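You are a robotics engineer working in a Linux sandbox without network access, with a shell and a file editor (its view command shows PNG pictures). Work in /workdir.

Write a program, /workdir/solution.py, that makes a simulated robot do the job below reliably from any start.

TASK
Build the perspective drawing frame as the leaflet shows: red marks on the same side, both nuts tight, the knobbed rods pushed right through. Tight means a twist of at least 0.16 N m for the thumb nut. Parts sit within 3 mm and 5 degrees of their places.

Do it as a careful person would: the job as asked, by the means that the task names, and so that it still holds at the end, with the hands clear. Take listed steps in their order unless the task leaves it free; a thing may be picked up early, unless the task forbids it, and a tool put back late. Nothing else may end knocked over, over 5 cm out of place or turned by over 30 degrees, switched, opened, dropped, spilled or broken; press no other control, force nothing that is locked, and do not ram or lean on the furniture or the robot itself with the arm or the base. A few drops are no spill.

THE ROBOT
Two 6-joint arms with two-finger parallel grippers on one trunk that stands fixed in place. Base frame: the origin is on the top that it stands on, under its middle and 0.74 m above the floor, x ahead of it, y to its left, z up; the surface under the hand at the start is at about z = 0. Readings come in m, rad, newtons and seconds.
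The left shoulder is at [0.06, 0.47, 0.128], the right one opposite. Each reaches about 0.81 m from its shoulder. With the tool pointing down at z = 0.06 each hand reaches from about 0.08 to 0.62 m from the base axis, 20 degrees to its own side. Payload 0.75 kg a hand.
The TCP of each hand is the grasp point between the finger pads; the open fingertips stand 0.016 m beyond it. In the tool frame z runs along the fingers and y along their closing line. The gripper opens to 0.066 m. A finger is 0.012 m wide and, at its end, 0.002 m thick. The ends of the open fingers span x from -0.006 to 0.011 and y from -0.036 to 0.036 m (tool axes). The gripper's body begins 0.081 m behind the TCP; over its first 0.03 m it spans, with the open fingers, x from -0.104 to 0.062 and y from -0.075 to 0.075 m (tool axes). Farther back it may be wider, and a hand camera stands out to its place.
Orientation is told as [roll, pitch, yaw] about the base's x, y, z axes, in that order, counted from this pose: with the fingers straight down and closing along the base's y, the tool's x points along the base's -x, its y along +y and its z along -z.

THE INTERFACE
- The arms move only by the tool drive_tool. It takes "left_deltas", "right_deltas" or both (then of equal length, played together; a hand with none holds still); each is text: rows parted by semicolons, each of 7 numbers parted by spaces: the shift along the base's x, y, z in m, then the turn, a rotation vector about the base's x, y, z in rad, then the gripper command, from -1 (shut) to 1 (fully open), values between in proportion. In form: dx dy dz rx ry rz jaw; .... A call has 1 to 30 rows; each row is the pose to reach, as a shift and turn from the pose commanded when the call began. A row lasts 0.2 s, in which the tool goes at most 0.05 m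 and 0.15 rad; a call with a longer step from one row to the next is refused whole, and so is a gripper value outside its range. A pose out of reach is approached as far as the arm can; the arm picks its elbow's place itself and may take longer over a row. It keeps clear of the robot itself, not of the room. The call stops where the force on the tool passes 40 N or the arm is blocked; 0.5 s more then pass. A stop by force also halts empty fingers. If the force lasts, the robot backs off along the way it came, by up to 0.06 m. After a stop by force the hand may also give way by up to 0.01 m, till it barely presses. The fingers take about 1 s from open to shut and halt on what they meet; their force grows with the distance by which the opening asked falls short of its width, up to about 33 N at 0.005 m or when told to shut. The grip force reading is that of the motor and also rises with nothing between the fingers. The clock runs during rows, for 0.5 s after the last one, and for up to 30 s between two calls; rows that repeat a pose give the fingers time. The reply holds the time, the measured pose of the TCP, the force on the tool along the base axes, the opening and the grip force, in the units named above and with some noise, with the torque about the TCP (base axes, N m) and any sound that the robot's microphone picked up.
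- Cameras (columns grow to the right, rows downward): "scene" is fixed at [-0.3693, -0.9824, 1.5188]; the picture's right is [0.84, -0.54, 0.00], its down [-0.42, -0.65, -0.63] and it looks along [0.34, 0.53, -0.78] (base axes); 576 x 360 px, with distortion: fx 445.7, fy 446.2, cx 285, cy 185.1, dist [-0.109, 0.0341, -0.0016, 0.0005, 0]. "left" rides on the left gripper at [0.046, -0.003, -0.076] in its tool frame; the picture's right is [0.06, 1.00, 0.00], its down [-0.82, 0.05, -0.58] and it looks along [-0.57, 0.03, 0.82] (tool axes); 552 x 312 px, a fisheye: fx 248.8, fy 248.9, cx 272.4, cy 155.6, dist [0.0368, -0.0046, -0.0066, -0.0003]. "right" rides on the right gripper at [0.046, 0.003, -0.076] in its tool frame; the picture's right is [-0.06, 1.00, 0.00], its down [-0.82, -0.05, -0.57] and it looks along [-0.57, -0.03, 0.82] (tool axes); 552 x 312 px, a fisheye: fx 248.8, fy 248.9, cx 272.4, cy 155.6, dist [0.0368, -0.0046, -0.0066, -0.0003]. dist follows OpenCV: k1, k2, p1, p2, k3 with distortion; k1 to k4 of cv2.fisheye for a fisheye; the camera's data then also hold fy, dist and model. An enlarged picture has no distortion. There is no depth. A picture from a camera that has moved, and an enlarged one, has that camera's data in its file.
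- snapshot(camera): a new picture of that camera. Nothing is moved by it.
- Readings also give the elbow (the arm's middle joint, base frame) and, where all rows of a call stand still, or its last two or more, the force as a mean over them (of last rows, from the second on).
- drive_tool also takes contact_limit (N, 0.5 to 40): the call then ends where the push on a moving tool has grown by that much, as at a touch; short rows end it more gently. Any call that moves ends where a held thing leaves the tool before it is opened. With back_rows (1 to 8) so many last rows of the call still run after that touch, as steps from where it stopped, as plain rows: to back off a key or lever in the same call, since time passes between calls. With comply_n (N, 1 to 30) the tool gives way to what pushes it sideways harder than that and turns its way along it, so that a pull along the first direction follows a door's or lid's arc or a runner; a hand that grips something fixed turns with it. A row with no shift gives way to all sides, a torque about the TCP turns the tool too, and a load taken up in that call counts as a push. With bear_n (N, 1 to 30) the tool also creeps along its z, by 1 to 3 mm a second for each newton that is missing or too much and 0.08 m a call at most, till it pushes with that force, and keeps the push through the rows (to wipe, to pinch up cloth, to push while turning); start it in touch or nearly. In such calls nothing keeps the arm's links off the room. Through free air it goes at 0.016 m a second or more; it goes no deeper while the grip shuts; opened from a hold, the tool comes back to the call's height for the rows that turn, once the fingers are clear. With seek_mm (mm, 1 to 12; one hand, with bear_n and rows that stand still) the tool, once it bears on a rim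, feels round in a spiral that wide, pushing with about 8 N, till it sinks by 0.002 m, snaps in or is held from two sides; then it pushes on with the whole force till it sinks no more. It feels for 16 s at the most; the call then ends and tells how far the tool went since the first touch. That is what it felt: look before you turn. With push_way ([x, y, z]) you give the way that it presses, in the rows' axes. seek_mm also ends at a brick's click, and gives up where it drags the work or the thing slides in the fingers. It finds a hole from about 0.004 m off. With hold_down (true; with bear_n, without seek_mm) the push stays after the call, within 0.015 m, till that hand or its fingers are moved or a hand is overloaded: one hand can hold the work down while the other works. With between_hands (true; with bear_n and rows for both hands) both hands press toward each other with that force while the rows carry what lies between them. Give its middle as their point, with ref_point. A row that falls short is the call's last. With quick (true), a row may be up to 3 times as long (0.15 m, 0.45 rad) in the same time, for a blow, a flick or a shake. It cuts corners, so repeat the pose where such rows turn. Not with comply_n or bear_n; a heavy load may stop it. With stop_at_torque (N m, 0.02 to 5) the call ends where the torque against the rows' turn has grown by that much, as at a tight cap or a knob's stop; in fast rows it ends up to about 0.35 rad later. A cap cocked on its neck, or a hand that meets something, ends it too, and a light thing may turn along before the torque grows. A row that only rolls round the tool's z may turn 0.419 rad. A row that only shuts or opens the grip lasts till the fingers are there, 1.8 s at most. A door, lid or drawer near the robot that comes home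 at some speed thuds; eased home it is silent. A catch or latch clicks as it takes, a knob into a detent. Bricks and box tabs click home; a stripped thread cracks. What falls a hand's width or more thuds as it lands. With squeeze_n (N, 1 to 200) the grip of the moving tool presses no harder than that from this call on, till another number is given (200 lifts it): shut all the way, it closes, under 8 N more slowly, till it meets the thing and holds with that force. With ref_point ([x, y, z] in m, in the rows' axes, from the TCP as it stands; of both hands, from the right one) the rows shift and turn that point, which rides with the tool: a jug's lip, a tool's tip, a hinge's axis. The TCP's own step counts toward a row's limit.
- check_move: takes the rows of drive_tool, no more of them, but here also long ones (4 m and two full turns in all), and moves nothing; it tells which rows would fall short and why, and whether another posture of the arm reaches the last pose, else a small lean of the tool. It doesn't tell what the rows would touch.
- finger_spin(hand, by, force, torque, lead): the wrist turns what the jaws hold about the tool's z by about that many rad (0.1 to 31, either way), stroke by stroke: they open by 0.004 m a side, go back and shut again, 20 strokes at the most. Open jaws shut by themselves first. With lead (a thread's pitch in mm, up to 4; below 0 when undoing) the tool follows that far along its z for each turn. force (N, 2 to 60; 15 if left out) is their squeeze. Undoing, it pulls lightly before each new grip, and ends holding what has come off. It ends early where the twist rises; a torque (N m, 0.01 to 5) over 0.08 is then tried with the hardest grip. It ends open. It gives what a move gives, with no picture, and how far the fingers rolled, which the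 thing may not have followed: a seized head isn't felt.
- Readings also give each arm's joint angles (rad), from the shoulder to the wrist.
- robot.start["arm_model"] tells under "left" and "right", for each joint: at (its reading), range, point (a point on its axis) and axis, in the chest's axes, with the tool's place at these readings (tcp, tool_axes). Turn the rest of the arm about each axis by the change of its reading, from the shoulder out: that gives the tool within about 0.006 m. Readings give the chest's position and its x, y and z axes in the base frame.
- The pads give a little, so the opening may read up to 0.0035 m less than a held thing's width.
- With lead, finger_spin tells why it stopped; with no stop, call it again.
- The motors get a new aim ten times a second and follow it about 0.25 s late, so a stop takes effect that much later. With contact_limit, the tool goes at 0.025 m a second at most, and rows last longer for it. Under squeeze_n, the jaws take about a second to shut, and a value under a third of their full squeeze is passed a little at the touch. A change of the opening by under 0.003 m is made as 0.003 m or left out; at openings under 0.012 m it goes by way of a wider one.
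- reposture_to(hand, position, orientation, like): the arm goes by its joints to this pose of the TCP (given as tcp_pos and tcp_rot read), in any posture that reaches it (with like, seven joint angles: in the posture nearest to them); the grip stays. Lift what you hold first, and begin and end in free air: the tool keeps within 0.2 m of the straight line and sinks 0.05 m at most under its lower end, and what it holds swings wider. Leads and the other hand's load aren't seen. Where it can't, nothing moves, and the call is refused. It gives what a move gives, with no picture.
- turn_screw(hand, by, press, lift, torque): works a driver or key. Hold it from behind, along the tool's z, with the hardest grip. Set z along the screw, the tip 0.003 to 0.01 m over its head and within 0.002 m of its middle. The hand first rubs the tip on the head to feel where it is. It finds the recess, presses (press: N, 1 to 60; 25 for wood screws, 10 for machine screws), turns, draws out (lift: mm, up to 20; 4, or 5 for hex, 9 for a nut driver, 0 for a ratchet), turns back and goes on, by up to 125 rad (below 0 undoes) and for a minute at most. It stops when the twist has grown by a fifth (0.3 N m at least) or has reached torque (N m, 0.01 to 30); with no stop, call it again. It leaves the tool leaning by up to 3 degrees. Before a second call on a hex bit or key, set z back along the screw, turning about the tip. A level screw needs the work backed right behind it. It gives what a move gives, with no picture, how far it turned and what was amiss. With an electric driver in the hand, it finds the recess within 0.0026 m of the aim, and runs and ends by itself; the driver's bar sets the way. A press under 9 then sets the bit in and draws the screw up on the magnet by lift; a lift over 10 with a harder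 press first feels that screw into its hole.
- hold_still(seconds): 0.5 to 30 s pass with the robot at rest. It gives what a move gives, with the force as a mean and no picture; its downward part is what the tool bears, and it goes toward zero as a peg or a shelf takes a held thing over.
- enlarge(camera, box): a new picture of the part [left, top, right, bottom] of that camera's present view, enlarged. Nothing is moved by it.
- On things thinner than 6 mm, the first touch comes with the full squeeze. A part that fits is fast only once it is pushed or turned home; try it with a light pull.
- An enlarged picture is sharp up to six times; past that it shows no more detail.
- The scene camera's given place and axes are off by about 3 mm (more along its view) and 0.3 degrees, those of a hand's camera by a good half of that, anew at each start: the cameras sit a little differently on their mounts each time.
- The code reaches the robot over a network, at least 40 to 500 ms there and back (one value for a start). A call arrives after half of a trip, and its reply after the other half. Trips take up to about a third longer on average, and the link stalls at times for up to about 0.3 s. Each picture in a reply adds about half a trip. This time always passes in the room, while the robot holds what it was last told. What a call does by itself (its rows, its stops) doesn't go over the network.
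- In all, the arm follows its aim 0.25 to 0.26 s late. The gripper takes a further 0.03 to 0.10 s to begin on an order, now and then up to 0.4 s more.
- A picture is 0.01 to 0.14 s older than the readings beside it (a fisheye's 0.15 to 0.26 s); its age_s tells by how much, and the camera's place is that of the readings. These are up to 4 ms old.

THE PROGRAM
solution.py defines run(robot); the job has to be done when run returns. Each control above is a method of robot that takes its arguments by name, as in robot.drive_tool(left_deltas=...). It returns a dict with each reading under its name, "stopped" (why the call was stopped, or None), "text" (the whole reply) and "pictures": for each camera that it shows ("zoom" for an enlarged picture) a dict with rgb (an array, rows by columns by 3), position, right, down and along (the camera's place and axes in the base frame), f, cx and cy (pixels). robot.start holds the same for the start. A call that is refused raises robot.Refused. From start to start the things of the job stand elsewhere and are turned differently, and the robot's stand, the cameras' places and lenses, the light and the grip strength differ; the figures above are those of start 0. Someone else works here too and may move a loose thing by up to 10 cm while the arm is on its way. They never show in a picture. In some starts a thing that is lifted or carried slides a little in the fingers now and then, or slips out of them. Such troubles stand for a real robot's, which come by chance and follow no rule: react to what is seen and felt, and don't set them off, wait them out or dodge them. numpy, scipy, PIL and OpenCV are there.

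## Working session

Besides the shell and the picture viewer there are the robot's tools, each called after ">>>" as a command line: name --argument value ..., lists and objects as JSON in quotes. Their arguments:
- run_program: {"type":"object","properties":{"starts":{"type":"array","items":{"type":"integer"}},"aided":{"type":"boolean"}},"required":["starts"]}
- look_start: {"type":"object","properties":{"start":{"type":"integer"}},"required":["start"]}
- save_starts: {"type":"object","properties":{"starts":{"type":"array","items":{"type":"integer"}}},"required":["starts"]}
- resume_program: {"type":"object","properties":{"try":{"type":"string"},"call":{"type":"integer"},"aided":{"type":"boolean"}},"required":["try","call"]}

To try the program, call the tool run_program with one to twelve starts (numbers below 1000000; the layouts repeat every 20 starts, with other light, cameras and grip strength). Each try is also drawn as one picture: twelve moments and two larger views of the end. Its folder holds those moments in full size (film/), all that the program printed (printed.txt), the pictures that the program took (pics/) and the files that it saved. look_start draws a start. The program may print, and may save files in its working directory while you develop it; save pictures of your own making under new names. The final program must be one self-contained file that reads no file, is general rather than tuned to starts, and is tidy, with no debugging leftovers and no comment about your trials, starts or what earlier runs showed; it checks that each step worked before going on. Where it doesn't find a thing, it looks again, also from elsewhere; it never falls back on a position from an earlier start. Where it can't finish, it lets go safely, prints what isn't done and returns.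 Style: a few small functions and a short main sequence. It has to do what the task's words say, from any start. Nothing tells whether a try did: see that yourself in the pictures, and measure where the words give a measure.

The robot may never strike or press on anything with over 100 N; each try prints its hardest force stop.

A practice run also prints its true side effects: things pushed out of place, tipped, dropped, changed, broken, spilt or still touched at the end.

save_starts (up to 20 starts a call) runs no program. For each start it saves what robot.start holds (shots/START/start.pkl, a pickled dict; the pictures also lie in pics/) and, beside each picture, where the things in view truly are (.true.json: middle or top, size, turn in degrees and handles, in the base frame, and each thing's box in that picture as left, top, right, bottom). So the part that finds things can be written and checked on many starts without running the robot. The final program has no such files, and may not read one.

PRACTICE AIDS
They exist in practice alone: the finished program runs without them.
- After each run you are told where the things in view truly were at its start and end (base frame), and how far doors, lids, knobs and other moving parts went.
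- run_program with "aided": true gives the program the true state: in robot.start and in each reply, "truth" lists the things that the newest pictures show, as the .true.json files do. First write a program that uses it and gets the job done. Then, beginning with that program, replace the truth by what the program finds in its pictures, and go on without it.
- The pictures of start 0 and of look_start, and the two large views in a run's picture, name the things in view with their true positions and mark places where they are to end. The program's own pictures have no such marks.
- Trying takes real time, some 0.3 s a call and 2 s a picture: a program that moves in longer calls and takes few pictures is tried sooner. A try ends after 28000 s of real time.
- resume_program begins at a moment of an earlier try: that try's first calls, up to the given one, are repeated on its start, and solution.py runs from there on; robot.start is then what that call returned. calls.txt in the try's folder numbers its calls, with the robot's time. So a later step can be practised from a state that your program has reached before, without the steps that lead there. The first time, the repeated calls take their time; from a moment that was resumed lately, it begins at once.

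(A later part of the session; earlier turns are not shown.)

```bash
cd /workdir; cat src/f_arm.py src/g_room.py src/h_world.py
```

```text
# ---------------------------------------------------------------- one arm

OPEN = 0.066
RUN_UP = 0.014
DROOP = np.array([0, 42, 30, 100, 100, 0]) * 1e-3
STIFFNESS = np.array([82.0, 205.0, 236.0, 54.0, 68.0, 23.0])


class Trouble(Exception):
    """A step did not work out."""


def levers(side, q):
    """The lever that the hand's weight has about each joint."""
    T, points, axes = arm_frames(side, q)
    return (np.cross(apply(T, -0.1 * Z) - points, -Z) * axes).sum(1)


def dead_band(side, q):
    """How far friction makes each joint trail its command."""
    return np.array([5, max(30 * abs(levers(side, q)[1]) - 2.5, 4), 7, 1.5, 1.5, 4]) * 1e-3


class Hand(Body):
    """The true pose of a hand, from its joint readings and from what these are off by."""

    jitter = spread(0.15, 0.03)

    def __init__(self, side):
        super().__init__(side + " hand")
        self.side, self.error, self.q = side, np.zeros(10), np.zeros(6)

    def error_basis(self, q):
        """Joint errors for each unknown: six offsets, and sag in step with the hand's weight."""
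        load = levers(self.side, q) / (1, 0.4, 0.3, 0.1, 0.1, 1)
        return np.hstack([np.eye(6), np.diag(load)[:, 1:5]])

    def read(self, q):
        self.q, self.true_q = q, q + self.error_basis(q) @ self.error
        self.T = arm_frames(self.side, self.true_q)[0]

    def reading_for(self, true_q):
        return true_q - self.error_basis(true_q) @ self.error

    def rates(self):
        R = self.T[:3, :3]
        return block_diag(R.T, R.T) @ jacobian(self.side, self.true_q) @ self.error_basis(self.q)

    def correct(self, change):
        self.error = self.error + change
        self.read(self.q)


class Arm:
    """Drives one arm, allowing for the friction and softness of its joints."""

    def __init__(self, robot, side, belief):
        self.robot, self.side, self.belief = robot, side, belief
        self.hand, self.sag, self.sag_doubt = Hand(side), np.zeros(6), 1.0
        mount = inv(read_pose(robot.start, side)) @ camera_pose(robot.start["pictures"][side])
        self.camera = Body("camera", T=mount, parent=self.hand)
        belief.reset(self.hand, np.diag(np.array([1.5, 1.5, 1.5, 2, 2, 2, 0.8, 0.8, 0.8, 0.8]) * DEG) ** 2)
        belief.reset(self.camera, spread(2, 0.2))
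        self.jaw, self.held = OPEN, None
        self.hand.read(read_joints(robot.start, side))
        self.update(robot.start)
        self.resume()
        self.aim[:3, :3] = DOWN if self.aim[:3, :3].ravel() @ DOWN.ravel() > 2.99 else self.aim[:3, :3]

    def update(self, reply):
        self.reply, self.opening = reply, reply[self.side + "_opening"]
        self.force = np.array(reply[self.side + "_force"], float)
        q = read_joints(reply, self.side)
        travel = norm(q - self.hand.q)
        self.belief.loosen(self.hand, np.diag([1] * 6 + [0] * 4) * (0.12 * DEG) ** 2 * (travel + 0.01))
        self.sag_doubt += 10 * travel
        self.hand.read(q)
        self.hand.shape = hand_shape(round(self.opening / MM * 2) / 2)

    @property
    def holding(self):
        return self.held is not None and self.opening > 0.0015

    def joints_for(self, T):
        q = joint_angles(self.side, T)
        if not within_limits(q, 0.02):
            raise Trouble(f"a pose is out of the {self.side} arm's reach")
        return q

    def play(self, rows, **options):
        text = "; ".join(" ".join(f"{v:.5f}" for v in (*row, self.jaw / OPEN * 2 - 1)) for row in rows)
        self.update(self.robot.drive_tool(**{self.side + "_deltas": text}, **options))
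        self.aim = moved(self.aim, rows[-1])
        if self.reply["stopped"]:
            self.resume()
        return self.reply["stopped"]

    def send(self, poses, **options):
        """Play commanded poses, in as many calls as they need. Returns why it stopped, if it did."""
        rows, last = [], self.aim
        for T in poses:
            d = gap(last, T)
            count = int(max(norm(d[:3]) / 0.045, norm(d[3:]) / 0.14)) + 1
            rows += [moved(last, d * (k + 1) / count) for k in range(count)]
            last = T
        for first in range(0, len(rows), 30):
            if self.play([gap(self.aim, T) for T in rows[first:first + 30]], **options):
                break
        return self.reply["stopped"]

    def roll(self, by, step=0.4, **options):
        """Turn the hand about its own z. Returns why it stopped, if it did."""
        angles = np.r_[np.linspace(0, by, int(abs(by) / step) + 2)[1:], by]
        return self.play([np.r_[0, 0, 0, self.aim[:3, 2] * a] for a in angles], **options)

    @property
    def rolled(self):
        return SIDE[self.side] * self.hand.q[5]

    @property
    def twist(self):
        """The torque with which the hand turns about its z, the wrist's friction included."""
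        return -float(self.hand.T[:3, 2] @ self.reply[self.side + "_torque"])

    def droop(self, q):
        return DROOP * levers(self.side, q) + self.sag

    def resume(self):
        """Take up the commanded pose anew, after the robot has chosen it by itself."""
        self.aim = arm_frames(self.side, self.hand.q - self.droop(self.hand.q))[0]

    def follow(self, joints, push=None):
        """Go through true joint angles, leading each joint by its dead band and by its share of a push.
        Without a push, the hand is taken to be free, and what it misses its goal by is allowed for from then on."""
        last, run, poses = self.hand.q.copy(), np.zeros(6), []
        band = dead_band(self.side, last)
        rest = 0.5 * np.clip(joint_angles(self.side, self.aim) + self.droop(last) - last, -band, band)
        for q, wrench in zip(map(self.hand.reading_for, joints), np.broadcast_to(0.0 if push is None else push, (len(joints), 6))):
            step = (q - last) * (np.abs(q - last) > 1e-3)
            run, last = np.where(step * run < 0, step, run + step), last + step
            lead = np.where(run, np.sign(run) * dead_band(self.side, q), rest) + jacobian(self.side, q).T @ wrench / STIFFNESS
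            poses.append(arm_frames(self.side, q + lead - self.droop(q))[0])
        stopped = self.send(poses + poses[-1:])
        if push is None and not stopped:
            gain = self.sag_doubt / (self.sag_doubt + 1)
            self.sag = self.sag + gain * (np.abs(run) > 0.7 * RUN_UP) * np.clip(self.hand.q - q, -0.02, 0.02)
            self.sag_doubt = gain + 0.2
        return stopped

    def line(self, start, end, step):
        """Joint angles along a straight way that ends gently."""
        d = gap(start, end)
        count = int(max(norm(d[:3]) / step, norm(d[3:]) / (4 * step))) + 1
        return [self.joints_for(moved(start, d * k / count)) for k in (*range(1, count), count - 0.3, count)]

    def go(self, joints, push=None):
        """A move that has to go through."""
        stopped = self.follow(joints, push)
        if stopped:
            raise Trouble(f"the {self.side} arm was stopped: {stopped}")

    def glide(self, T, step=0.008, push=None):
        self.go(self.line(self.hand.T, T, step), push)

    def run_up(self, T, back):
        """Joint angles that lead to a pose from a shift farther back, such that no joint has to start from rest at the end."""
        goal = self.joints_for(T)
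        run = goal - self.joints_for(shift(back) @ T)
        run = np.where(run > -1e-3, np.maximum(run, RUN_UP), np.minimum(run, -RUN_UP))
        return self.line(self.hand.T, shift(back) @ T, 0.01) + [goal - run * share for share in (1, 1, 0.65, 0.3, 0.1, 0)]

    def settle(self, T, back, tip=(0, 0, 0)):
        """Come to a pose from farther back, and again till the tip (in the hand's axes) is close to its line."""
        for _ in range(3):
            self.go(self.run_up(T, back))
            if norm(np.cross(apply(T, tip) - apply(self.hand.T, tip), unit(back))) < 1.6 * MM:
                break

    def thrust(self, T, back, end, step, push=np.zeros(6)):
        """Come to a pose from farther back, and go on to the end pose without a halt."""
        self.go(self.run_up(T, back) + self.line(T, end, step), push)

    def rise(self, height):
        """Go up to this height, drawing in toward the shoulder as far as the reach asks."""
        up = shift(Z * max(height - self.hand.T[2, 3], 0)) @ self.hand.T
        inward = (shoulder(self.side) - up[:3, 3]) * (1, 1, 0)
        poses = [shift(inward * share) @ up for share in np.arange(0, 0.5, 0.05)]
        self.glide(next((T for T in poses if within_limits(joint_angles(self.side, T), 0.1)), self.hand.T), 0.02)

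    def relax(self):
        """Stop pressing on whatever the hand touches."""
        self.follow([self.hand.true_q], np.zeros(6))

    def grip(self, width, **options):
        self.jaw = float(np.clip(width, 0, OPEN))
        self.send([self.aim], **options)

    def picture(self, point, half_angle):
        """An enlarged picture from the hand's camera toward a point."""
        ray = unit(apply(inv(self.camera.world), point))
        lens = self.robot.start["pictures"][self.side]
        height, width = lens["rgb"].shape[:2]
        u, v = unit(ray[:2]) * angle(ray, Z) * lens["f"] + (lens["cx"], lens["cy"])
        half = half_angle * lens["f"]
        u, v = np.clip(u, half, width - half), np.clip(v, 4, height - 4)
        tall = min(half, v, height - v)
        box = [int(round(k)) for k in (u - half, v - tall, u + half, v + tall)]
        return View(self.robot.enlarge(camera=self.side, box=box)["pictures"]["zoom"], self.camera)


# ---------------------------------------------------------------- keeping clear

ROOMY = 0.022
SWEEP = np.array([0.5, 0.5, 0.45, 0.25, 0.3, 0.15])
WANDER = np.array([0.25, 0.3, 0.35, 0.2, 0.3, 0.4])


def merged(bodies, frame=np.eye(4)):
    shape = Shape()
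    for body in bodies:
        shape.add(body.shape, frame @ body.world)
    return shape


def sweep(a, b):
    """About how far the hand goes between two sets of joint angles."""
    return norm((b - a) * SWEEP)


def path_length(path):
    return sum(map(sweep, path, path[1:]))


class Room:
    """What an arm has to keep clear of."""

    def __init__(self, side, bodies):
        self.side, self.shape = side, merged(bodies)

    def clearance(self, tool, q):
        T, joints, _ = arm_frames(self.side, q)
        forearm = self.shape.distance(np.linspace(joints[2], joints[3], 8), ROOMY + 0.04) - 0.04
        return self.shape.apart(tool, T, min(forearm, (tool.skin @ T[2, :3]).min() + T[2, 3]))

    def waypoints(self, start, goal, rng):
        """Joint angles worth passing: above and behind both ends, then ever farther from the straight way."""
        for height, end in itertools.product((0.03, 0.06, 0.1, 0.15), (start, goal)):
            T = arm_frames(self.side, end)[0]
            yield from joint_angles(self.side, np.array([shift(Z * height) @ T, T @ shift(-Z * height)]))
        for count in range(1000):
            yield start + (goal - start) * rng.uniform(-0.1, 1.1) + rng.normal(size=6) * WANDER * rng.uniform(0.2, 1 + count / 400)

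    def route(self, tool, start, goal, ramp):
        """Joint angles to pass on the way. The hand keeps farther off things, by ramp, the farther it is from both ends."""
        ends = [(q, self.clearance(tool, q) - 0.002) for q in (start, goal)]

        def free(q):
            return self.clearance(tool, q) >= min([ROOMY - 0.002] + [c + ramp * max(sweep(q, end) - 0.02, 0) for end, c in ends])

        def open_leg(a, b):
            return all(free(q) for q in rng.permutation(np.linspace(a, b, int(sweep(a, b) / 0.008) + 3)[1:-1]))

        def link(paths, q):
            nearest = sorted((path + [q] for path in paths), key=path_length)
            return next((path for path in nearest[:3] + nearest[3::len(nearest) // 4 + 1] if open_leg(*path[-2:])), None)

        rng, trees, found = np.random.default_rng(0), ([[start]], [[goal]]), []
        if open_leg(start, goal):
            return [start, goal]
        for q in self.waypoints(start, goal, rng):
            if within_limits(q, 0.08) and free(q):
                links = [link(paths, q) for paths in trees]
                for paths, path in zip(trees, links):
                    paths += [path] if path else []
                found += [links[0] + links[1][-2::-1]] if all(links) else []
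            if len(found) >= 6:
                break
        return min(found, key=lambda path: path_length(path) + 0.05 * len(path), default=None)


# ---------------------------------------------------------------- finding things and getting about

SURVEY = ((0.12, 0.25, 70, 0), (0.20, 0.10, 30, 0), (0.38, 0.20, 10, 10), (0.42, 0.40, 0, 5), (0.22, 0.45, 0, -5))
SECOND_SURVEY = ((0.15, 0.33, 110, 0), (0.27, 0.14, 70, 10), (0.40, 0.28, -30, 12), (0.36, 0.50, 50, 0), (0.30, 0.33, -40, 0))
PARK, HIGH = (0.20, 0.42, 0, 0), 0.29
SIGHT_LINE = rot(-Y * 18 * DEG) @ Z
FROM_ABOVE = [(-0.2, 0, 1), (-0.6, 0, 1), (-0.4, 0.5, 1), (-0.4, -0.5, 1), (0.2, 0.4, 1), (0.2, -0.4, 1)]
FACING_THE_ROBOT = (-120 * DEG, -60 * DEG)
ON_TOP = spread((6, 6, 0), (0, 0, 4))
SLACK = {"upright": spread((0.5, 0.5, 0.3), (0.3, 0.3, 1)), "rod": spread((0.5, 0.5, 0.3), (2.5, 2.5, 0)),
         "peep sight": spread((0.7, 0.7, 0.3), (2, 2, 2)), "knobbed rod": spread((0.4, 0.7, 3), (0.3, 0.1, 0))}


def overhead(side, x, y, yaw, tilt):
    """A hand pose above all things on the table, mirrored for the right arm."""
    return pose(rot(Z * SIDE[side] * yaw * DEG) @ rot(-Y * tilt * DEG) @ DOWN, (x, -SIDE[side] * y, HIGH))


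def in_axes(T, cov):
    """A pose covariance given about some frame, in the axes of a body that stands at T in that frame."""
    R = T[:3, :3].T
    carry = np.block([[R, R @ np.cross(np.eye(3), T[:3, 3]).T], [np.zeros((3, 3)), R]])
    return carry @ cov @ carry.T


class Thing(Body):
    """A thing on the table."""

    def __init__(self, name, T=None, parent=None):
        self.kind = KINDS[name]
        super().__init__(name, self.kind.shape, T, parent)
        self.seat, self.origin = None, None

    @property
    def built(self):
        return self.seat is not None

    def yaws(self, rest):
        """The range of turns on the table that covers all the ways in which it can look."""
        return FACING_THE_ROBOT if self.name == "leaflet" else (0, 2 * math.pi / (len(self.kind.twins) if rest[2, 2] > 0.9 else 1))

    @property
    def middle(self):
        return apply(self.world, self.shape.skin.mean(0))


class World:
    """The arms, and what is known of the things before them."""

    def __init__(self, robot):
        self.robot, self.belief, self.things, self.in_work = robot, Belief(), [], None
        self.arms = [Arm(robot, side, self.belief) for side in SIDE]
        self.trunk = Body("robot", robot_shape())

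    def named(self, name):
        return [thing for thing in self.things if thing.name == name]

    def other(self, arm):
        return self.arms[arm is self.arms[0]]

    def obstacles(self, without=None):
        return [self.trunk] + [thing for thing in self.things if without not in thing.chain()]

    def travel(self, arm, T):
        """Take the hand to a pose along a free way."""
        tool = merged([arm.hand] + [arm.held] * bool(arm.held), inv(arm.hand.T))
        tool.add(hand_shape(round(arm.jaw / MM)), np.eye(4))
        room, ends = Room(arm.side, self.obstacles(arm.held) + [self.other(arm).hand]), (arm.hand.true_q, arm.joints_for(T))
        path = room.route(tool, *ends, 0.15) or room.route(tool, *ends, 0.02)
        if not path:
            raise Trouble(f"the {arm.side} arm finds no free way")
        rows = []
        for a, b in zip(path, path[1:]):
            count = int(max(sweep(a, b) / 0.03, np.abs(b - a).max() / 0.13)) + 1
            rows += [a + (b - a) * share for share in np.r_[np.arange(1, count), count - 0.3, count] / count]
        arm.go(rows)

    def park(self, arm):
        T = overhead(arm.side, *PARK)
        if norm(gap(arm.hand.T, T)[:3]) > 0.03:
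            self.travel(arm, T)

    def fit(self, view, body, least=0.6):
        view.recall()
        return self.belief.fit(view, body, self.things + [view.camera.parent], least)

    def look(self, arm, point, half_angle, bodies):
        """Correct the bodies' poses from a new picture; tells for each whether it was found."""
        view = arm.picture(point, half_angle)
        return [self.fit(view, body).share >= 0.6 for body in bodies]

    def confirm(self, arm, thing, point, half_angle):
        """Correct the poses of a thing and of what it stands in; it has to be found."""
        chain = thing.chain()[::-1]
        self.belief.loosen(chain[0], in_axes(pose(chain[0].T[:3, :3]), spread((1, 1, 0), (0, 0, 0.4))))
        if not self.look(arm, point, half_angle, chain)[-1]:
            raise Trouble(f"the {thing.name} is not where it was")

    def now(self):
        """Set the models of the hands back to the present, after work on older pictures."""
        for arm in self.arms:
            arm.update(arm.reply)

    def survey(self, stations):
        """Pictures of the whole table from both hands."""
        views = []
        for arm in self.arms:
            self.park(self.other(arm))
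            for station in stations:
                self.travel(arm, overhead(arm.side, *station))
                views.append(arm.picture(apply(arm.hand.T, 0.3 * Z), 0.6))
                self.fit(views[-1], arm.hand, 0.7)
                if station is stations[1]:
                    views += [arm.picture((0.55, 0, 0.1), 0.7), arm.picture((0.5, 0, 0), 0.4)]
        return views

    def look_from(self, point, sides, distance, half_angle):
        """A picture of the point from one of these sides, by whichever hand gets there with ease."""
        turns = [(side, swing(SIGHT_LINE, -side) @ rot(SIGHT_LINE * a * DEG)) for side in unit(sides) for a in range(0, 360, 15)]
        poses = np.array([pose(R, point + side * distance - R @ LENS) for side, R in turns])
        options = [(cost, arm, T) for arm in self.arms for cost, T in zip(strain(arm.side, poses), poses) if cost < np.inf]
        for _, arm, T in sorted(options, key=lambda option: option[0]):
            if Room(arm.side, self.obstacles()).clearance(hand_shape(66), arm.joints_for(T)) >= ROOMY:
                self.park(self.other(arm))
                arm.jaw = OPEN
                self.travel(arm, T)
                return arm.picture(point, half_angle)
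        raise Trouble("no place is found to look from")

    def take_in(self, thing, views):
        """Correct the pose of a thing from all the pictures."""
        for view in views:
            self.fit(view, thing, 0.7)
        self.now()


class Search:
    """Looks for a thing, with all that it carries, in a set of pictures."""

    def __init__(self, world, thing, views, load=()):
        self.world, self.thing, self.views = world, thing, views
        self.known = [other for other in world.things if thing not in other.chain()]
        family = [thing, *load] + [other for other in world.things if thing in other.chain()[1:]]
        self.shape, self.taken = merged(family, inv(thing.world)), merged(self.known + [world.trunk])

    def support(self, view, T):
        """How well a picture bears out that the thing stands about there, and the pose that fits it best."""
        view.recall()
        model, doubt = Body("model", self.shape, T), in_axes(pose(T[:3, :3]), ON_TOP) + spread(1, 0.5)
        fit = Fit(view, model, [model], doubt, self.known + [view.camera.parent]).search()
        self.world.now()
        return fit.seen * (fit.share - 0.65), model.T

    def sightings(self, rests):
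        """Views and poses worth a closer fit: first the best of each picture, then the second best, and so on."""
        seen = []
        for view in self.views:
            view.recall()
            covers = self.known + [view.camera.parent]
            spots = [spot for rest in rests for spot in sightings(view, self.shape, rest, covers, self.thing.yaws(rest))]
            seen += [(rank, -score, view, T) for rank, (score, T) in enumerate(sorted(spots, key=lambda s: -s[0]))]
        return [(view, T) for _, _, view, T in sorted(seen, key=lambda s: s[:2])]

    def same(self, A, B):
        return any(np.abs(apply(A @ twin, self.shape.skin) - apply(B, self.shape.skin)).max() < 0.012 for twin in self.thing.kind.twins)

    def stays(self):
        """Whether the pictures show the thing about where it was."""
        if sum(self.support(view, self.thing.world)[0] - 0.5 for view in self.views) < 0:
            return False
        self.world.belief.loosen(self.thing, in_axes(pose(self.thing.world[:3, :3]), spread((3, 3, 0), (0, 0, 1))))
        self.world.take_in(self.thing, self.views)
        return True

    def vacant(self, T):
        middle = apply(T, [self.thing.shape.skin.mean(0)])
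        return self.taken.distance(middle, 0.01) > 0 and self.taken.apart(self.thing.shape, T, 0) > -0.004

    def candidates(self, rests):
        """Poses that the pictures agree on, best first, each with its score and its best view."""
        found = []
        for count, (view, T) in enumerate(self.sightings(rests)):
            if not any(self.same(T, other) for _, _, other in found):
                score, T = self.support(view, T)
                if score > 2 and self.vacant(T):
                    found.append((score + sum(max(self.support(v, T)[0], -5) for v in self.views if v is not view), view, T))
            if count >= len(self.views) and any(score > 15 for score, _, _ in found):
                break
        note('   found', self.thing.name, [(round(f[0]), f1(f[2][:3, 3])) for f in found])
        return sorted(found, key=lambda f: -f[0])

    def closer(self, T):
        """A closer picture of the thing, if it stands at this pose."""
        middle = apply(T, self.shape.skin.mean(0))
        sides = [side for side in FROM_ABOVE if not self.taken.hides(middle + 0.3 * unit(side), middle + [0.008 * Z], 0.005)]
        return self.world.look_from(middle, sides or FROM_ABOVE, 0.28, 0.3)

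    def finds(self, rests):
        """Place the thing where the pictures show it to rest; a faint sighting has to stand a closer look."""
        for score, view, T in self.candidates(rests)[:4]:
            if score < 60:
                view = self.closer(T)
                score, T = self.support(view, T)
                note('closer', self.thing.name, f1(T[:3, 3]), round(score))
            if score > 6:
                rest = max(rests, key=lambda rest: rest[2, :3] @ T[2, :3] - abs(rest[2, 3] - T[2, 3]))
                self.thing.T, self.thing.parent = flat(*T[:2, 3], yaw_of(T @ inv(rest))) @ rest, None
                self.world.belief.reset(self.thing, in_axes(pose(self.thing.T[:3, :3]), ON_TOP))
                self.world.take_in(self.thing, dict.fromkeys([view] + self.views))
                return True
        return False


def find_all(world):
    """Look over the table till every thing of the job is found."""
    missing, views = ["board", "stand", "rest", "rail", "leaflet", "nut", "nut", "post"], []
    for arm in world.arms:
        arm.rise(HIGH)
    for stations in (SURVEY, SECOND_SURVEY):
        views += world.survey(stations)
        for name in list(missing):
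            thing = Thing(name)
            load = [Thing(kind, T, thing) for kind, T in STOCK.get(name, [])]
            if Search(world, thing, views, load).finds(thing.kind.rests):
                missing.remove(name)
                world.things += [thing, *load]
                for part in load:
                    world.belief.reset(part, SLACK[part.name])
        if not missing:
            return
    if missing != ["leaflet"]:
        raise Trouble("not found: " + ", ".join(missing))
```

```bash
cd /workdir; cat src/i_carry.py src/j_board.py
```

```text
# ---------------------------------------------------------------- choosing how to carry a part

BACK, LIFT, HOVER = 0.055, 0.04, 0.03
GAPE = 0.018
FINGERTIP = np.array([(-1.1, 0, 16.1), (8.9, 0, 16.1)]) * MM
Carry = collections.namedtuple("Carry", "cost arm hold goal")


def strain(side, T):
    """A cost for hand poses that grows as joints near their limits."""
    margin = leeway(joint_angles(side, T))
    return np.where(margin.min(-1) > 0.07, (np.maximum(1 - margin / 0.45, 0) ** 2).sum(-1), np.inf)


def station_poses(T, out):
    """Where the hand passes as it comes to grip at T, or lets go there, and as it carries the part along out."""
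    drawn = [T + np.pad(out[..., None] * share, [(0, 0)] * (out.ndim - 1) + [(0, 1), (3, 0)]) for share in (0.5, 1)]
    return [T, T @ shift(-Z * BACK / 2), T @ shift(-Z * BACK)] + drawn


def open_hand(hold):
    return hand_shape(round(min(hold.width + GAPE, OPEN) / MM))


def station_cost(room, hold, T, out):
    """A cost that grows as the hand comes closer to things; endless where it would touch them."""
    least = ROOMY
    for P in station_poses(T, out):
        least = min(least, room.clearance(open_hand(hold), joint_angles(room.side, P)))
        if least < 0.002:
            return np.inf
    return 4 * max(1 - least / 0.012, 0) ** 2


def off_the_top(hold, part, T):
    """The hold, raised where need be to keep the fingertips off the top on which the part rests."""
    floor = 0 if part.parent else apply(T, part.shape.skin)[:, 2].min()
    lack = floor + 0.0025 - apply(T @ hold.pose, FINGERTIP)[:, 2].min()
    return Hold(inv(T) @ shift(Z * lack) @ T @ hold.pose, hold.width, hold.cost + lack / 0.008) if 0 < lack < 0.009 else hold


def plan_carry(world, part, start, goals, depth=0, arms=None, ways=None, planned=()):
    """The best arm, hold and goal for taking the part from start (None: it is held) to one of the goal poses."""
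    ways, goals = ways or part.kind.holds, np.array(goals)
    ways = ways if start is None else [off_the_top(hold, part, start) for hold in ways]
    grips, outs = np.array([hold.pose for hold in ways]), goals[:, :3, 2] * (depth + HOVER) if depth else np.tile(Z * LIFT, (len(goals), 1))
    best = Carry(np.inf, None, None, None)
    for arm in arms or world.arms:
        room = Room(arm.side, [*world.obstacles(part), *planned])
        costs = np.array([hold.cost for hold in ways]) + sum(strain(arm.side, P) for P in station_poses(goals[:, None] @ grips, outs[:, None])) / 2
        if start is not None:
            costs = costs + sum(strain(arm.side, P) for P in station_poses(start @ grips, Z * LIFT)) / 3

        @functools.cache
        def taking(k):
            fits = part.shape.apart(open_hand(ways[k]), ways[k].pose, ROOMY) > 0.003
            return 0 if start is None else station_cost(room, ways[k], start @ grips[k], Z * LIFT) if fits else np.inf

        for g, k in zip(*np.unravel_index(np.argsort(costs, None), costs.shape)):
            if costs[g, k] >= best.cost - 0.1:
                break
            if costs[g, k] + taking(k) < best.cost:
                cost = costs[g, k] + taking(k) + station_cost(room, ways[k], goals[g] @ grips[k], outs[g])
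                best = Carry(cost, arm, ways[k], g) if cost < best.cost else best
    return best


def free_spots(world, part, near, keep_off=()):
    """Poses, nearest first, at which the part can be put down as it rests now: on the table or the board's slab."""
    board = world.named("board")[0]
    others = merged([world.trunk, *keep_off] + [t for t in world.things if part not in t.chain() and t is not board])
    rest = max(part.kind.rests, key=lambda rest: rest[2, :3] @ part.world[2, :3])
    rest = shift(-apply(rest, part.shape.skin.mean(0)) * (1, 1, 0)) @ rest
    grid = np.mgrid[0.07:0.5:0.02, -0.5:0.5:0.025].reshape(2, -1).T
    for x, y in sorted(grid, key=lambda p: norm(p - near[:2])):
        spots = []
        for yaw in np.arange(0, 2 * math.pi, math.pi / 4)[:1 if part.name == "nut" else 8]:
            T = flat(x, y, yaw) @ rest
            skin = apply(inv(board.world) @ T, part.shape.skin) / MM
            on_slab = (np.abs(skin[:, :2] - (0, -30)) < (112, 62)).all() and np.linalg.norm(skin[:, :2] - (0, -75), axis=1).min() > 12
            T = shift(Z * 25 * MM * on_slab) @ T
            if others.apart(part.shape, T, 0.03) >= 0.03 and (on_slab or board.shape.apart(part.shape, inv(board.world) @ T, 0.03) >= 0.03):
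                spots.append(T)
        if spots:
            yield spots


def plan_relay(world, part, goals, depth, ways):
    """A spot from which the part can be taken on to its goal, and how to carry it there."""
    best, found = (np.inf, None, None), 0
    for spots in itertools.islice(free_spots(world, part, np.array([0.2, 0.0])), 60):
        for spot in spots:
            onward = plan_carry(world, part, spot, goals, depth, ways=ways)
            if onward.cost < best[0]:
                twins = [spot @ twin for twin in part.kind.twins if (spot @ twin)[2, 2] * spot[2, 2] > 0.9] or [spot]
                there = plan_carry(world, part, part.world, twins)
                found += there.cost < np.inf
                if there.cost + onward.cost < best[0]:
                    best = (there.cost + onward.cost, there, twins)
        if found >= 6:
            break
    return best


# ---------------------------------------------------------------- pulling the board within reach

WORK_POSE, WORK_LEEWAY = np.array([0.22, 0.025, -90 * DEG]), np.array([0.025, 0.035, 13 * DEG])
BOARD_GRIPS = [Hold(at(*rim) @ turn(Z * spin * DEG) @ turn(-Y * 18 * DEG) @ pose(DOWN) @ at(-3.2, 0, -10), wall * MM, 0)
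               for rim, wall in (((-91, 87, 37), 26), ((91, 87, 37), 26), ((0, -90.1, 25), 19.8)) for spin in (0, 180)]
BOARD_FRICTION, FRICTION_RADIUS, MORTISE_GAPE = 13.0, 0.125, 0.007
STROKE_STEP, STROKE_STEPS, HEADINGS = 0.016, 9, np.arange(16) * math.pi / 8
FRAME = Shape().block((-110, 50, 37), (110, 86, 190))
Stroke = collections.namedtuple("Stroke", "side hold heading track")
MAP_CELL, MAP_CORNER = 0.003, np.array([-0.3, -0.75])


def slide(states, grip, heading):
    """Where the board (x, y, yaw) goes when it is pulled one step at this grip, at this heading in its own axes."""
    rate = (grip[0, 3] * np.sin(heading) - grip[1, 3] * np.cos(heading)) / FRICTION_RADIUS ** 2
    way = states[..., 2] + heading + rate * STROKE_STEP / 2
    return states + STROKE_STEP * np.stack([np.cos(way), np.sin(way), rate + 0 * way], -1)


def distance_map(bodies, above):
    """Distances on the table to the parts of the bodies that stand higher than above; below zero inside them."""
    free = np.ones((500, 400), np.uint8)
    for corners in merged(bodies).corners:
        if corners[:, 2].max() > above:
            cells = np.round((corners[:, :2] - MAP_CORNER) / MAP_CELL).astype(np.int32)
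            cv2.fillConvexPoly(free, cv2.convexHull(cells), 0)
    return (cv2.distanceTransform(free, cv2.DIST_L2, 5) - cv2.distanceTransform(1 - free, cv2.DIST_L2, 5)) * MAP_CELL


def placed(states, points):
    c, s = np.cos(states[..., 2:]), np.sin(states[..., 2:])
    return states[..., :1] + c * points[:, 0] - s * points[:, 1], states[..., 1:2] + s * points[:, 0] + c * points[:, 1]


def map_clearance(distances, states, shape):
    """How far the box round a shape that rides with the board is from things."""
    lo, hi = shape[:, :2].min(0), shape[:, :2].max(0)
    corners = np.array([lo, (hi[0], lo[1]), hi, (lo[0], hi[1])])
    rim = np.linspace(corners, np.roll(corners, 1, 0), 12, endpoint=False).reshape(-1, 2)
    column, row = ((v - corner) / MAP_CELL + 0.5 for v, corner in zip(placed(states, rim), MAP_CORNER))
    return distances[np.clip(row, 0, 499).astype(int), np.clip(column, 0, 399).astype(int)].min(-1)


def misfit(states, stock):
    """A cost for working with the board here: off the work pose, or with the frame close to parts still to be fetched."""
    off = states - WORK_POSE
    off[..., 2] = wrap(off[..., 2])
    x, y = placed(states, np.array([(-0.091, 0.065)]))
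    near = np.hypot(x - stock[:, 0], y - stock[:, 1]).min(-1)
    return ((off / WORK_LEEWAY) ** 2).sum(-1) + (np.maximum(0.115 - near, 0) / 0.012) ** 2


def board_poses(states):
    T = np.zeros((*states.shape[:-1], 4, 4)) + np.eye(4)
    T[..., 0, 0] = T[..., 1, 1] = np.cos(states[..., 2])
    T[..., 1, 0], T[..., 0, 1], T[..., :2, 3] = np.sin(states[..., 2]), -np.sin(states[..., 2]), states[..., :2]
    return T


def free_strokes(states, side, hold, low, tall):
    """The tracks (step, state, heading) of strokes from these states, and at which of their steps they may end."""
    track = [np.repeat(states[:, None], len(HEADINGS), 1)]
    for _ in range(STROKE_STEPS):
        track.append(slide(track[-1], hold.pose, HEADINGS))
    track, steps = np.array(track), np.arange(STROKE_STEPS + 1)[:, None, None]
    room = map_clearance(low, track, KINDS["board"].shape.skin)
    good = room >= np.minimum(0.012 + 0.001 * steps, room[0] + 0.0005 * steps)
    good &= map_clearance(tall, track, apply(hold.pose, np.vstack(hand_shape(66).corners[:3]))) > 0.008
    q = joint_angles(side, board_poses(track) @ hold.pose)
    good = np.logical_and.accumulate(good & within_limits(q, 0.15) & (np.abs(q - q[0]).max(-1) < 2))
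    good[good] = within_limits(joint_angles(side, board_poses(track[good]) @ hold.pose @ shift(-Z * BACK)), 0.1)
    return track, good & good[0] & (steps > 0)


def strokes_from(states, low, tall, stock):
    """The strokes that start at one of the states and hit nothing, best first: misfit at the end, index of the state, stroke."""
    groups, ranks = [], []
    for side, hold in itertools.product(SIDE, BOARD_GRIPS):
        reached = np.flatnonzero(within_limits(joint_angles(side, board_poses(states) @ hold.pose), 0.15))
        if len(reached):
            track, good = free_strokes(states[reached], side, hold, low, tall)
            ranks.append(np.c_[misfit(track[good], stock), np.full(good.sum(), len(groups)), np.argwhere(good)])
            groups.append((side, hold, reached, track))
    ranks = np.vstack(ranks + [np.zeros((0, 5))])
    for rank in ranks[np.argsort(ranks[:, 0])]:
        group, steps, state, heading = rank[1:].astype(int)
        side, hold, reached, track = groups[group]
        yield rank[0], reached[state], Stroke(side, hold, HEADINGS[heading], track[:steps + 1, state, heading].copy())


def plan_strokes(board, bodies):
    """The cost and the strokes of a good way to pull the board to the work pose, past the bodies."""
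    low, tall = distance_map(bodies, 0), distance_map(bodies, 0.1)
    stock = np.array([body.world[:3, 3] for body in bodies if body.parent])
    first = np.array([*board.T[:2, 3], yaw_of(board.T)])
    best, beam, met = (misfit(first, stock) - 0.5, []), [(first, [])], set()
    for count in range(1, 12):
        if best[0] < 0.5 * count or not beam:
            break
        before, beam = beam, []
        for value, index, stroke in strokes_from(np.array([state for state, _ in before]), low, tall, stock):
            cell = tuple(np.round(stroke.track[-1] / (0.014, 0.014, 0.1)))
            if cell not in met:
                met.add(cell)
                beam.append((stroke.track[-1], before[index][1] + [stroke]))
                best = min(best, (value + 0.5 * count, beam[-1][1]), key=lambda plan: plan[0])
            if len(beam) == 250:
                break
    return best


def pull(world, board, stroke):
    """Grip the board's rim with one finger in a mortise, and make one stroke."""
    arm, hold = world.arms[list(SIDE).index(stroke.side)], stroke.hold
    reach_for(world, arm, board, hold, MORTISE_GAPE)
    if arm.hand.T[2, 3] < hold.pose[2, 3] + 0.004:
        arm.grip(0, squeeze_n=FULL_GRIP)
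        grip, state, joints, pushes = inv(board.T) @ arm.hand.T, np.array([*board.T[:2, 3], yaw_of(board.T)]), [], []
        for _ in stroke.track[1:]:
            state = slide(state, grip, stroke.heading)
            joints += [arm.joints_for(flat(*state) @ grip)] * 2
            pushes += [np.r_[rot(Z * (state[2] + stroke.heading)) @ X * BOARD_FRICTION - 2 * Z, 0, 0, 0]] * 2
        arm.follow(joints, pushes)
        arm.relax()
        board.T = flat(*(arm.hand.T @ inv(grip))[:2, 3], yaw_of(arm.hand.T @ inv(grip)))
        world.belief.loosen(board, ON_TOP)
        arm.grip(hold.width + MORTISE_GAPE)
    arm.glide(arm.hand.T @ shift(-Z * BACK))
    world.confirm(arm, board, apply(board.T, hold.pose[:3, 3] / 2), 0.7)


def move_board(world):
    """Make a stroke toward the work pose, or set aside a small part that is in the way; tells whether there was a need."""
    board = world.named("board")[0]
    loose = [thing for thing in world.things if thing.kind.holds and thing.parent is None]
    cost, strokes = plan_strokes(board, world.obstacles(board))
    if cost > 3:
        easy, unhindered = plan_strokes(board, [body for body in world.obstacles(board) if body not in loose])
        swept = [Body("board", board.shape, flat(*state)) for stroke in unhindered for state in stroke.track[1:]]
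        if easy < cost - 3 and any(set_aside(world, part, swept + [Body("frame", FRAME, parent=swept[-1])]) for part in loose):
            return True
    if strokes:
        pull(world, board, strokes[0])
    return bool(strokes) or any(set_aside(world, part, [Body("frame", FRAME, parent=board)]) for part in loose)
```

```bash
cd /workdir; cat src/k_build.py
```

```text
# ---------------------------------------------------------------- handling the parts

Seat = collections.namedtuple("Seat", "parent pose mouths stride")
FULL_GRIP, LIGHT_GRIP = 200, 12
IN_HAND = spread((1.5, 0.5, 1.5), (1, 2.5, 1))
SLID = spread((4, 0.5, 6), (1, 8, 1))
SEATED = {"upright": spread((0.4, 0.4, 0.2), (0.4, 0.4, 1.5)), "rod": spread(0.3, (2.5, 2.5, 0)),
          "knobbed rod": spread((0.3, 0.3, 2), (0.2, 0.2, 0))}
PECKS = np.array([(0, 0)] * 3 + sorted(itertools.product((0, -1, 1), repeat=2), key=norm)[1:] + [(-2, 0), (2, 0), (0, -2), (0, 2)])


def reach_for(world, arm, thing, hold, gape):
    """Bring the open fingers round the thing, looking at it on the way."""
    world.park(world.other(arm))
    arm.jaw = min(hold.width + gape, OPEN)
    world.travel(arm, thing.world @ hold.pose @ shift(-Z * BACK))
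    world.confirm(arm, thing, (thing.world @ hold.pose)[:3, 3], 0.55)
    back = -(thing.world @ hold.pose)[:3, 2] * 0.01
    arm.settle(shift(back * 3.5) @ thing.world @ hold.pose, back)
    world.confirm(arm, thing, (thing.world @ hold.pose)[:3, 3], 0.35 if thing.kind.holds else 0.55)
    end = thing.world @ hold.pose
    arm.go(arm.run_up(shift(back * 3) @ end, back) + arm.line(shift(back * 3) @ end, end, 0.006))


def fetch(world, part, carry):
    """Grip the part."""
    arm, hold, world.in_work = carry.arm, carry.hold, part
    reach_for(world, arm, part, hold, GAPE)
    off = gap(np.eye(4), inv(arm.hand.T) @ part.world @ hold.pose)
    arm.grip(0, squeeze_n=FULL_GRIP)
    if not max(hold.width - 0.005, 0.0015) < arm.opening < hold.width + 0.003:
        arm.grip(hold.width + GAPE)
        arm.glide(arm.hand.T @ shift(-Z * BACK))
        raise Trouble(f"the fingers missed the {part.name}")
    part.origin = (part.parent, part.T)
    part.T, part.parent, arm.held = twist(off * (1, 0, 1, 0, 1, 0)) @ inv(hold.pose), arm.hand, part
    world.belief.reset(part, in_axes(part.T, IN_HAND))


def pick_up(world, part, carry):
    fetch(world, part, carry)
    carry.arm.glide(shift(Z * LIFT) @ carry.arm.hand.T)


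def let_go(world, arm, parent, T, doubt, back=BACK):
    """Open the fingers on a part that now stands at T on the parent, and draw the hand back."""
    part = arm.held
    arm.relax()
    arm.grip(arm.opening + GAPE)
    part.T, part.parent, arm.held = T, parent, None
    world.belief.reset(part, doubt)
    arm.glide(arm.hand.T @ shift(-Z * back))


def look_at_held(world, view, part, loose):
    """Correct the pose of a part in the fingers, also if it has slid; tells whether it was seen."""
    for doubt in (IN_HAND * loose, SLID):
        world.belief.loosen(part, in_axes(part.T, doubt))
        if world.fit(view, part).share >= 0.6:
            return True
    world.belief.reset(part, in_axes(part.T, IN_HAND))
    return False


def put_down(world, arm, goal):
    """Stand the held part on a flat top."""
    part = arm.held
    world.travel(arm, shift(Z * LIFT) @ goal @ inv(part.T))
    view = arm.picture(goal[:3, 3], 0.6)
    world.fit(view, world.named("board")[0])
    look_at_held(world, view, part, 1.0)
    end = goal @ inv(part.T)
    arm.settle(shift(Z * 0.008) @ end, Z * 0.01)
    arm.glide(shift(-Z * 0.001) @ end, 0.003, push=np.r_[-2 * Z, 0, 0, 0])
    spot = shift((part.world[:3, 3] - goal[:3, 3]) * (1, 1, 0)) @ goal
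    let_go(world, arm, None, spot, in_axes(pose(spot[:3, :3]), spread((2, 2, 0), (0, 0, 2))))


def carry_to(world, part, carry, goals):
    """Take the part to one of the goal poses on a flat top."""
    pick_up(world, part, carry)
    put_down(world, carry.arm, goals[carry.goal])


def set_aside(world, part, planned):
    """Move a loose part to where planned bodies neither touch it nor wall it in; tells whether it was moved."""
    def safe(T):
        return merged(planned).apart(part.shape, T, 0.02) > 0.016 and plan_carry(world, part, T, [T], planned=planned).cost < 5

    if safe(part.world):
        return False
    for spots in itertools.islice(free_spots(world, part, part.middle, planned), 80):
        spots = [spot @ twin for spot in spots if safe(spot) for twin in part.kind.twins[:1 if spot[2, 2] < 0.9 else None]]
        carry = spots and plan_carry(world, part, part.world, spots)
        if carry and carry.cost < 6:
            carry_to(world, part, carry, spots)
            return True
    return False


class Fitting:
    """A held part on its way into its seat, along its own z."""

    def __init__(self, world, arm, part, seat, twin):
        self.world, self.arm, self.part, self.seat, self.twin = world, arm, part, seat, twin
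        self.tip = Z * part.shape.skin[:, 2].min()
        self.slack = 3.5 * MM if part.name == "knobbed rod" else 1.5 * MM

    @property
    def goal(self):
        return self.seat.parent.world @ self.seat.pose @ self.twin

    @property
    def axis(self):
        return self.goal[:3, 2]

    @property
    def off(self):
        """Where the part's tip is, from where it is to end."""
        return apply(inv(self.goal) @ self.part.world, self.tip) - self.tip

    def hand_at(self, short, aside=(0, 0)):
        return self.goal @ shift((*aside, short)) @ inv(self.part.T)

    def push(self, force):
        return np.r_[-force * self.axis, 0, 0, 0]

    def look(self, half_angle, loose):
        """Correct the poses of the part and its seat; tells whether both were seen."""
        eye, grip = self.arm.camera.world[:3, 3], self.arm.hand.T[:3, 3]
        mouth = apply(self.goal, self.tip + Z * self.seat.mouths[0])
        view = self.arm.picture(eye + unit(mouth - eye) + unit(grip - eye) * (half_angle > 0.4), half_angle)
        marks = self.seat.parent.chain()[::-1] + [t for t in self.world.things if t.built and t.name in ("upright", "rail")]
        found = [self.world.fit(view, mark).share >= 0.6 for mark in dict.fromkeys(marks) if mark is not self.part]
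        if "rod" in self.part.name and self.off[2] > self.seat.mouths[0]:
            look_at_held(self.world, view, self.part, loose)
            swing_to_tip(view, self.part, grip)
        return look_at_held(self.world, view, self.part, loose) and any(found)

    def line_up(self, mouth):
        """Bring the part just before a mouth of its seat."""
        guided = mouth < self.seat.mouths[0]
        self.arm.settle(self.hand_at(mouth + 0.001 + 2 * self.slack), self.axis * 0.009, apply(self.part.T, self.tip) * (not guided))

    def enter(self, mouth):
        """Peck at a mouth and round it, till the part goes in."""
        if self.off[2] > mouth + 2 * HOVER:
            self.arm.glide(self.hand_at(mouth + HOVER))
            self.look(0.6, 1.0)
        for count, aside in enumerate(PECKS * self.seat.stride):
            for half_angle, loose in ((0.6, 0.3), (0.3, 0.05)) if count % 4 == 0 else ((0.35, 0.5),):
                self.line_up(mouth)
                self.look(half_angle, loose)
            start, end = self.hand_at(mouth + 2 * self.slack, aside), self.hand_at(mouth - 0.0035 - self.slack, aside)
            self.arm.thrust(start, self.axis * 0.009, end, 0.002)
            if self.off[2] < mouth - 0.0005 - self.slack:
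                return True
        return False

    def wiggle(self, force, radius):
        """Circle under a push, so that the part frees itself where it has caught."""
        short, turns = self.off[2], np.linspace(0, 1, 24)
        ring = radius * np.minimum(4 * turns, 1)[:, None] * np.column_stack([np.cos(4.5 * math.pi * turns), np.sin(4.5 * math.pi * turns)])
        self.arm.go([self.arm.joints_for(self.hand_at(short, aside)) for aside in [*ring, ring[-1] / 2, (0, 0)]], self.push(force))

    def press_home(self):
        for force, radius in ((3, 0), (6, 0.003), (6, 0.006), (9, 0.006), (9, 0.003), (12, 0)):
            self.arm.glide(self.hand_at(0), 0.005, push=self.push(force))
            if self.off[2] > self.slack and radius:
                self.look(0.6, 1.0)
            if self.off[2] < self.slack:
                break
            if radius:
                self.wiggle(force - 1, radius)
        self.arm.relax()
        self.look(0.6, 1.0)
        return abs(self.off[2]) < self.slack + 0.001

    def finish(self):
        """Slide the part the rest of the way and let go; if it does not get home, draw it out again."""
        if not (all(self.enter(mouth) for mouth in self.seat.mouths if mouth < self.off[2]) and self.press_home()):
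            raise Trouble(f"the {self.part.name} does not go into its seat")
        let_go(self.world, self.arm, self.seat.parent, self.seat.pose, SEATED.get(self.part.name, spread(0.4, 1)))
        note('SEATED', self.part.name, self.world.look(self.arm, apply(self.goal, Z * self.seat.mouths[0] + self.tip), 0.6, self.part.chain()[::-1]), d6(gap(self.seat.pose, self.part.T)))

    def back_out(self):
        """Draw the part out of its seat."""
        self.arm.relax()
        self.arm.glide(shift(self.axis * max(self.seat.mouths[0] + HOVER - self.off[2], 0)) @ self.arm.hand.T, push=self.push(0))


# ---------------------------------------------------------------- the thumb nuts

WRIST_ROLL, PITCH, THREAD = 2.8, 1 * MM, 6.8 * MM
TIGHT, WRIST_FRICTION, MARGIN = 0.16, 0.12, 0.06


def leave_nut(fitting, height, back=0.02):
    """Let go of the nut, which stands this high over its seat."""
    T, doubt = fitting.seat.pose @ shift(Z * height), spread((0.3, 0.3, 1), (0.5, 0.5, 0))
    let_go(fitting.world, fitting.arm, fitting.seat.parent, T, doubt, back)


def grip_nut(fitting, roll, squeeze):
    """Roll the wrist and take a new grip on the nut, which is on its stud."""
    arm, nut = fitting.arm, fitting.part
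    arm.roll(roll)
    fitting.world.confirm(arm, nut, nut.middle, 0.4)
    heading = turn(Z * (yaw_of(inv(nut.world) @ arm.hand.T) - math.pi))
    arm.settle(nut.world @ at(0, 0, 20) @ heading @ pose(DOWN), fitting.axis * 0.012)
    arm.grip(0, squeeze_n=squeeze)
    nut.attach(arm.hand)
    arm.held = nut
    arm.glide(shift(-Z * PITCH) @ arm.hand.T, push=fitting.push(1))


def tighten(arm):
    """Turn on in small steps till the twist is ample or the knurl starts to slip; tells whether the nut is tight."""
    felt, narrowest = [0, 0, 0], arm.opening
    while len(felt) < 45 and felt[-3] < TIGHT + WRIST_FRICTION + MARGIN and arm.opening < narrowest + 0.45 * MM:
        if arm.roll(0.035):
            break
        felt, narrowest = sorted(felt + [arm.twist]), min(narrowest, arm.opening)
        note('      tw %.2f' % arm.twist, 'q6 %.1f' % (arm.hand.q[5] / DEG), arm.reply.get('sound'), arm.opening)
    return felt[-3] > TIGHT + WRIST_FRICTION


def run_down(fitting, height):
    """Spin the held nut down with a light grip, and tighten it with the full one on the same flats of its knurl."""
    arm = fitting.arm
    for _ in range(14):
        first = arm.rolled
        seated = arm.roll(WRIST_ROLL - first, 0.25, stop_at_torque=0.05)
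        height = max(height - (arm.rolled - first) / (2 * math.pi) * PITCH, 0)
        note('   stroke', f1(fitting.off), 'op', arm.opening, 'tw %.2f' % arm.twist, 'height %.1f' % (height * 1e3), seated)
        leave_nut(fitting, height)
        if seated:
            grip_nut(fitting, -math.pi * (arm.rolled > 0.5), FULL_GRIP)
            if tighten(arm):
                if height > 2.5 * MM:
                    note('TIGHT TOO HIGH')
                return leave_nut(fitting, 0, BACK)
            leave_nut(fitting, height)
        grip_nut(fitting, -WRIST_ROLL - arm.rolled, LIGHT_GRIP)
    leave_nut(fitting, height, BACK)
    raise Trouble("a nut does not get tight")


def screw_on(fitting):
    """Set the held nut on its stud and screw it down."""
    mouth = fitting.seat.mouths[0]
    for half_angle in (0.6, 0.3):
        fitting.line_up(mouth)
        fitting.look(half_angle, 0.1)
    fitting.arm.thrust(fitting.hand_at(mouth + 0.003), fitting.axis * 0.009, fitting.hand_at(mouth - 0.005), 0.002)
    fitting.arm.grip(0, squeeze_n=LIGHT_GRIP)
    run_down(fitting, THREAD)


# ---------------------------------------------------------------- building

def seat_poses(part, seat):
    return [seat.parent.world @ seat.pose @ twin for twin in part.kind.twins]


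def held_plan(world, arm, seat):
    """How the part can be brought to the seat as it is held."""
    held = Hold(inv(arm.held.T), arm.opening + 0.002, 0)
    return plan_carry(world, arm.held, None, seat_poses(arm.held, seat), seat.mouths[0], [arm], [held])


def fit_in(world, arm, seat):
    """Put the held part into the seat."""
    part, carry = arm.held, held_plan(world, arm, seat)
    if carry.arm is None:
        raise Trouble(f"the {part.name} cannot be brought to its seat as it is held")
    fitting = Fitting(world, arm, part, seat, part.kind.twins[carry.goal])
    if part.name == "nut":
        fitting.twin = turn(Z * (SIDE[arm.side] * arm.joints_for(fitting.hand_at(0))[5] + WRIST_ROLL)) @ fitting.twin
    world.travel(arm, fitting.hand_at(seat.mouths[0] + HOVER))
    if not fitting.look(0.6, 1.0):
        raise Trouble(f"the {part.name} or its seat cannot be seen")
    try:
        screw_on(fitting) if part.name == "nut" else fitting.finish()
    except Trouble:
        if arm.holding and part.name == "nut":
            leave_nut(fitting, THREAD / 2, BACK)
        elif arm.holding:
            fitting.back_out()
        raise


def push_home(world, part, seat, ways=None):
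    """Take a new grip on a part that is on its way into its seat, and finish."""
    short = norm(part.T[:3, 3] - seat.pose[:3, 3])
    carry = plan_carry(world, part, part.world, seat_poses(part, seat)[:1], short, ways=ways)
    if carry.arm is None:
        raise Trouble(f"the {part.name} cannot be gripped to push it home")
    fetch(world, part, carry)
    fitting = Fitting(world, carry.arm, part, seat, np.eye(4))
    try:
        run_down(fitting, short) if part.name == "nut" else fitting.finish()
    except Trouble:
        if carry.arm.holding:
            let_go(world, carry.arm, seat.parent, inv(seat.parent.world) @ part.world, spread(2, 1))
        raise


def best_carry(world, parts, seat, ways):
    plans = [(plan_carry(world, part, part.world, seat_poses(part, seat), seat.mouths[0], ways=ways), part) for part in parts]
    return min(plans, key=lambda plan: plan[0].cost)


def take_one(world, parts, seats, ways):
    """Pick up the part that is best placed for one of the seats; if none is, move one to a better spot first."""
    for _ in range(3):
        for seat in seats:
            carry, part = best_carry(world, parts, seat, ways)
            if carry.arm:
                pick_up(world, part, carry)
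                return carry.arm
        relays = [(plan_relay(world, part, seat_poses(part, seats[0]), seats[0].mouths[0], ways), part) for part in parts]
        (_, carry, spots), part = min(relays, key=lambda relay: relay[0][0])
        if not carry:
            break
        carry_to(world, part, carry, spots)
    raise Trouble(f"no way is found to bring a {parts[0].name} to its seat")


def install(world, name, *seats):
    """Build in one part of this name, from whatever state an earlier attempt has left. A second seat lies halfway in."""
    parts, home = [part for part in world.named(name) if not part.built], seats[0]
    ways = [hold for hold in KINDS[name].holds if name != "nut" or hold.pose[2, 2] < -0.999]
    part, seat = next((part for part in parts if part.parent is home.parent), None), None
    if part is None:
        arm = next((arm for arm in world.arms if arm.held), None) or take_one(world, parts, seats, ways)
        part, seat = arm.held, next((seat for seat in seats if held_plan(world, arm, seat).arm), home)
        fit_in(world, arm, seat)
    if seat is not home:
        push_home(world, part, home, ways)
    part.seat = home


def steps(world):
    """The leaflet's steps: the name of a part, its seat, and a seat halfway in for a part that may need a new grip there."""
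    board, post = world.named("board")[0], world.named("post")[0]
    for x in (91, -91):
        yield "upright", Seat(board, at(x, 65, 37), [24 * MM], 0.6 * MM)
    for x in (40, 0, -40):
        yield "rod", Seat(board, at(x, 75, 13), [24 * MM], 1.5 * MM)
    yield "rail", Seat(board, at(0, 69, 157), [24 * MM], 1.5 * MM)
    for upright in sorted(world.named("upright"), key=lambda upright: -upright.T[0, 3]):
        yield "nut", Seat(upright, at(0, 0, 136), [8.5 * MM], 0.8 * MM)
    for z in (77, 117):
        yield ("knobbed rod", Seat(board, at(-110, 65, 0) @ lying(z), [212 * MM, 30 * MM], 1.6 * MM),
               Seat(board, at(-8, 65, 0) @ lying(z), [110 * MM], 1.6 * MM))
    yield "post", Seat(board, at(0, -75, 25), [14 * MM], 0.6 * MM)
    yield "peep sight", Seat(post, at(0, 0, 31), [16 * MM], 0.6 * MM)
```

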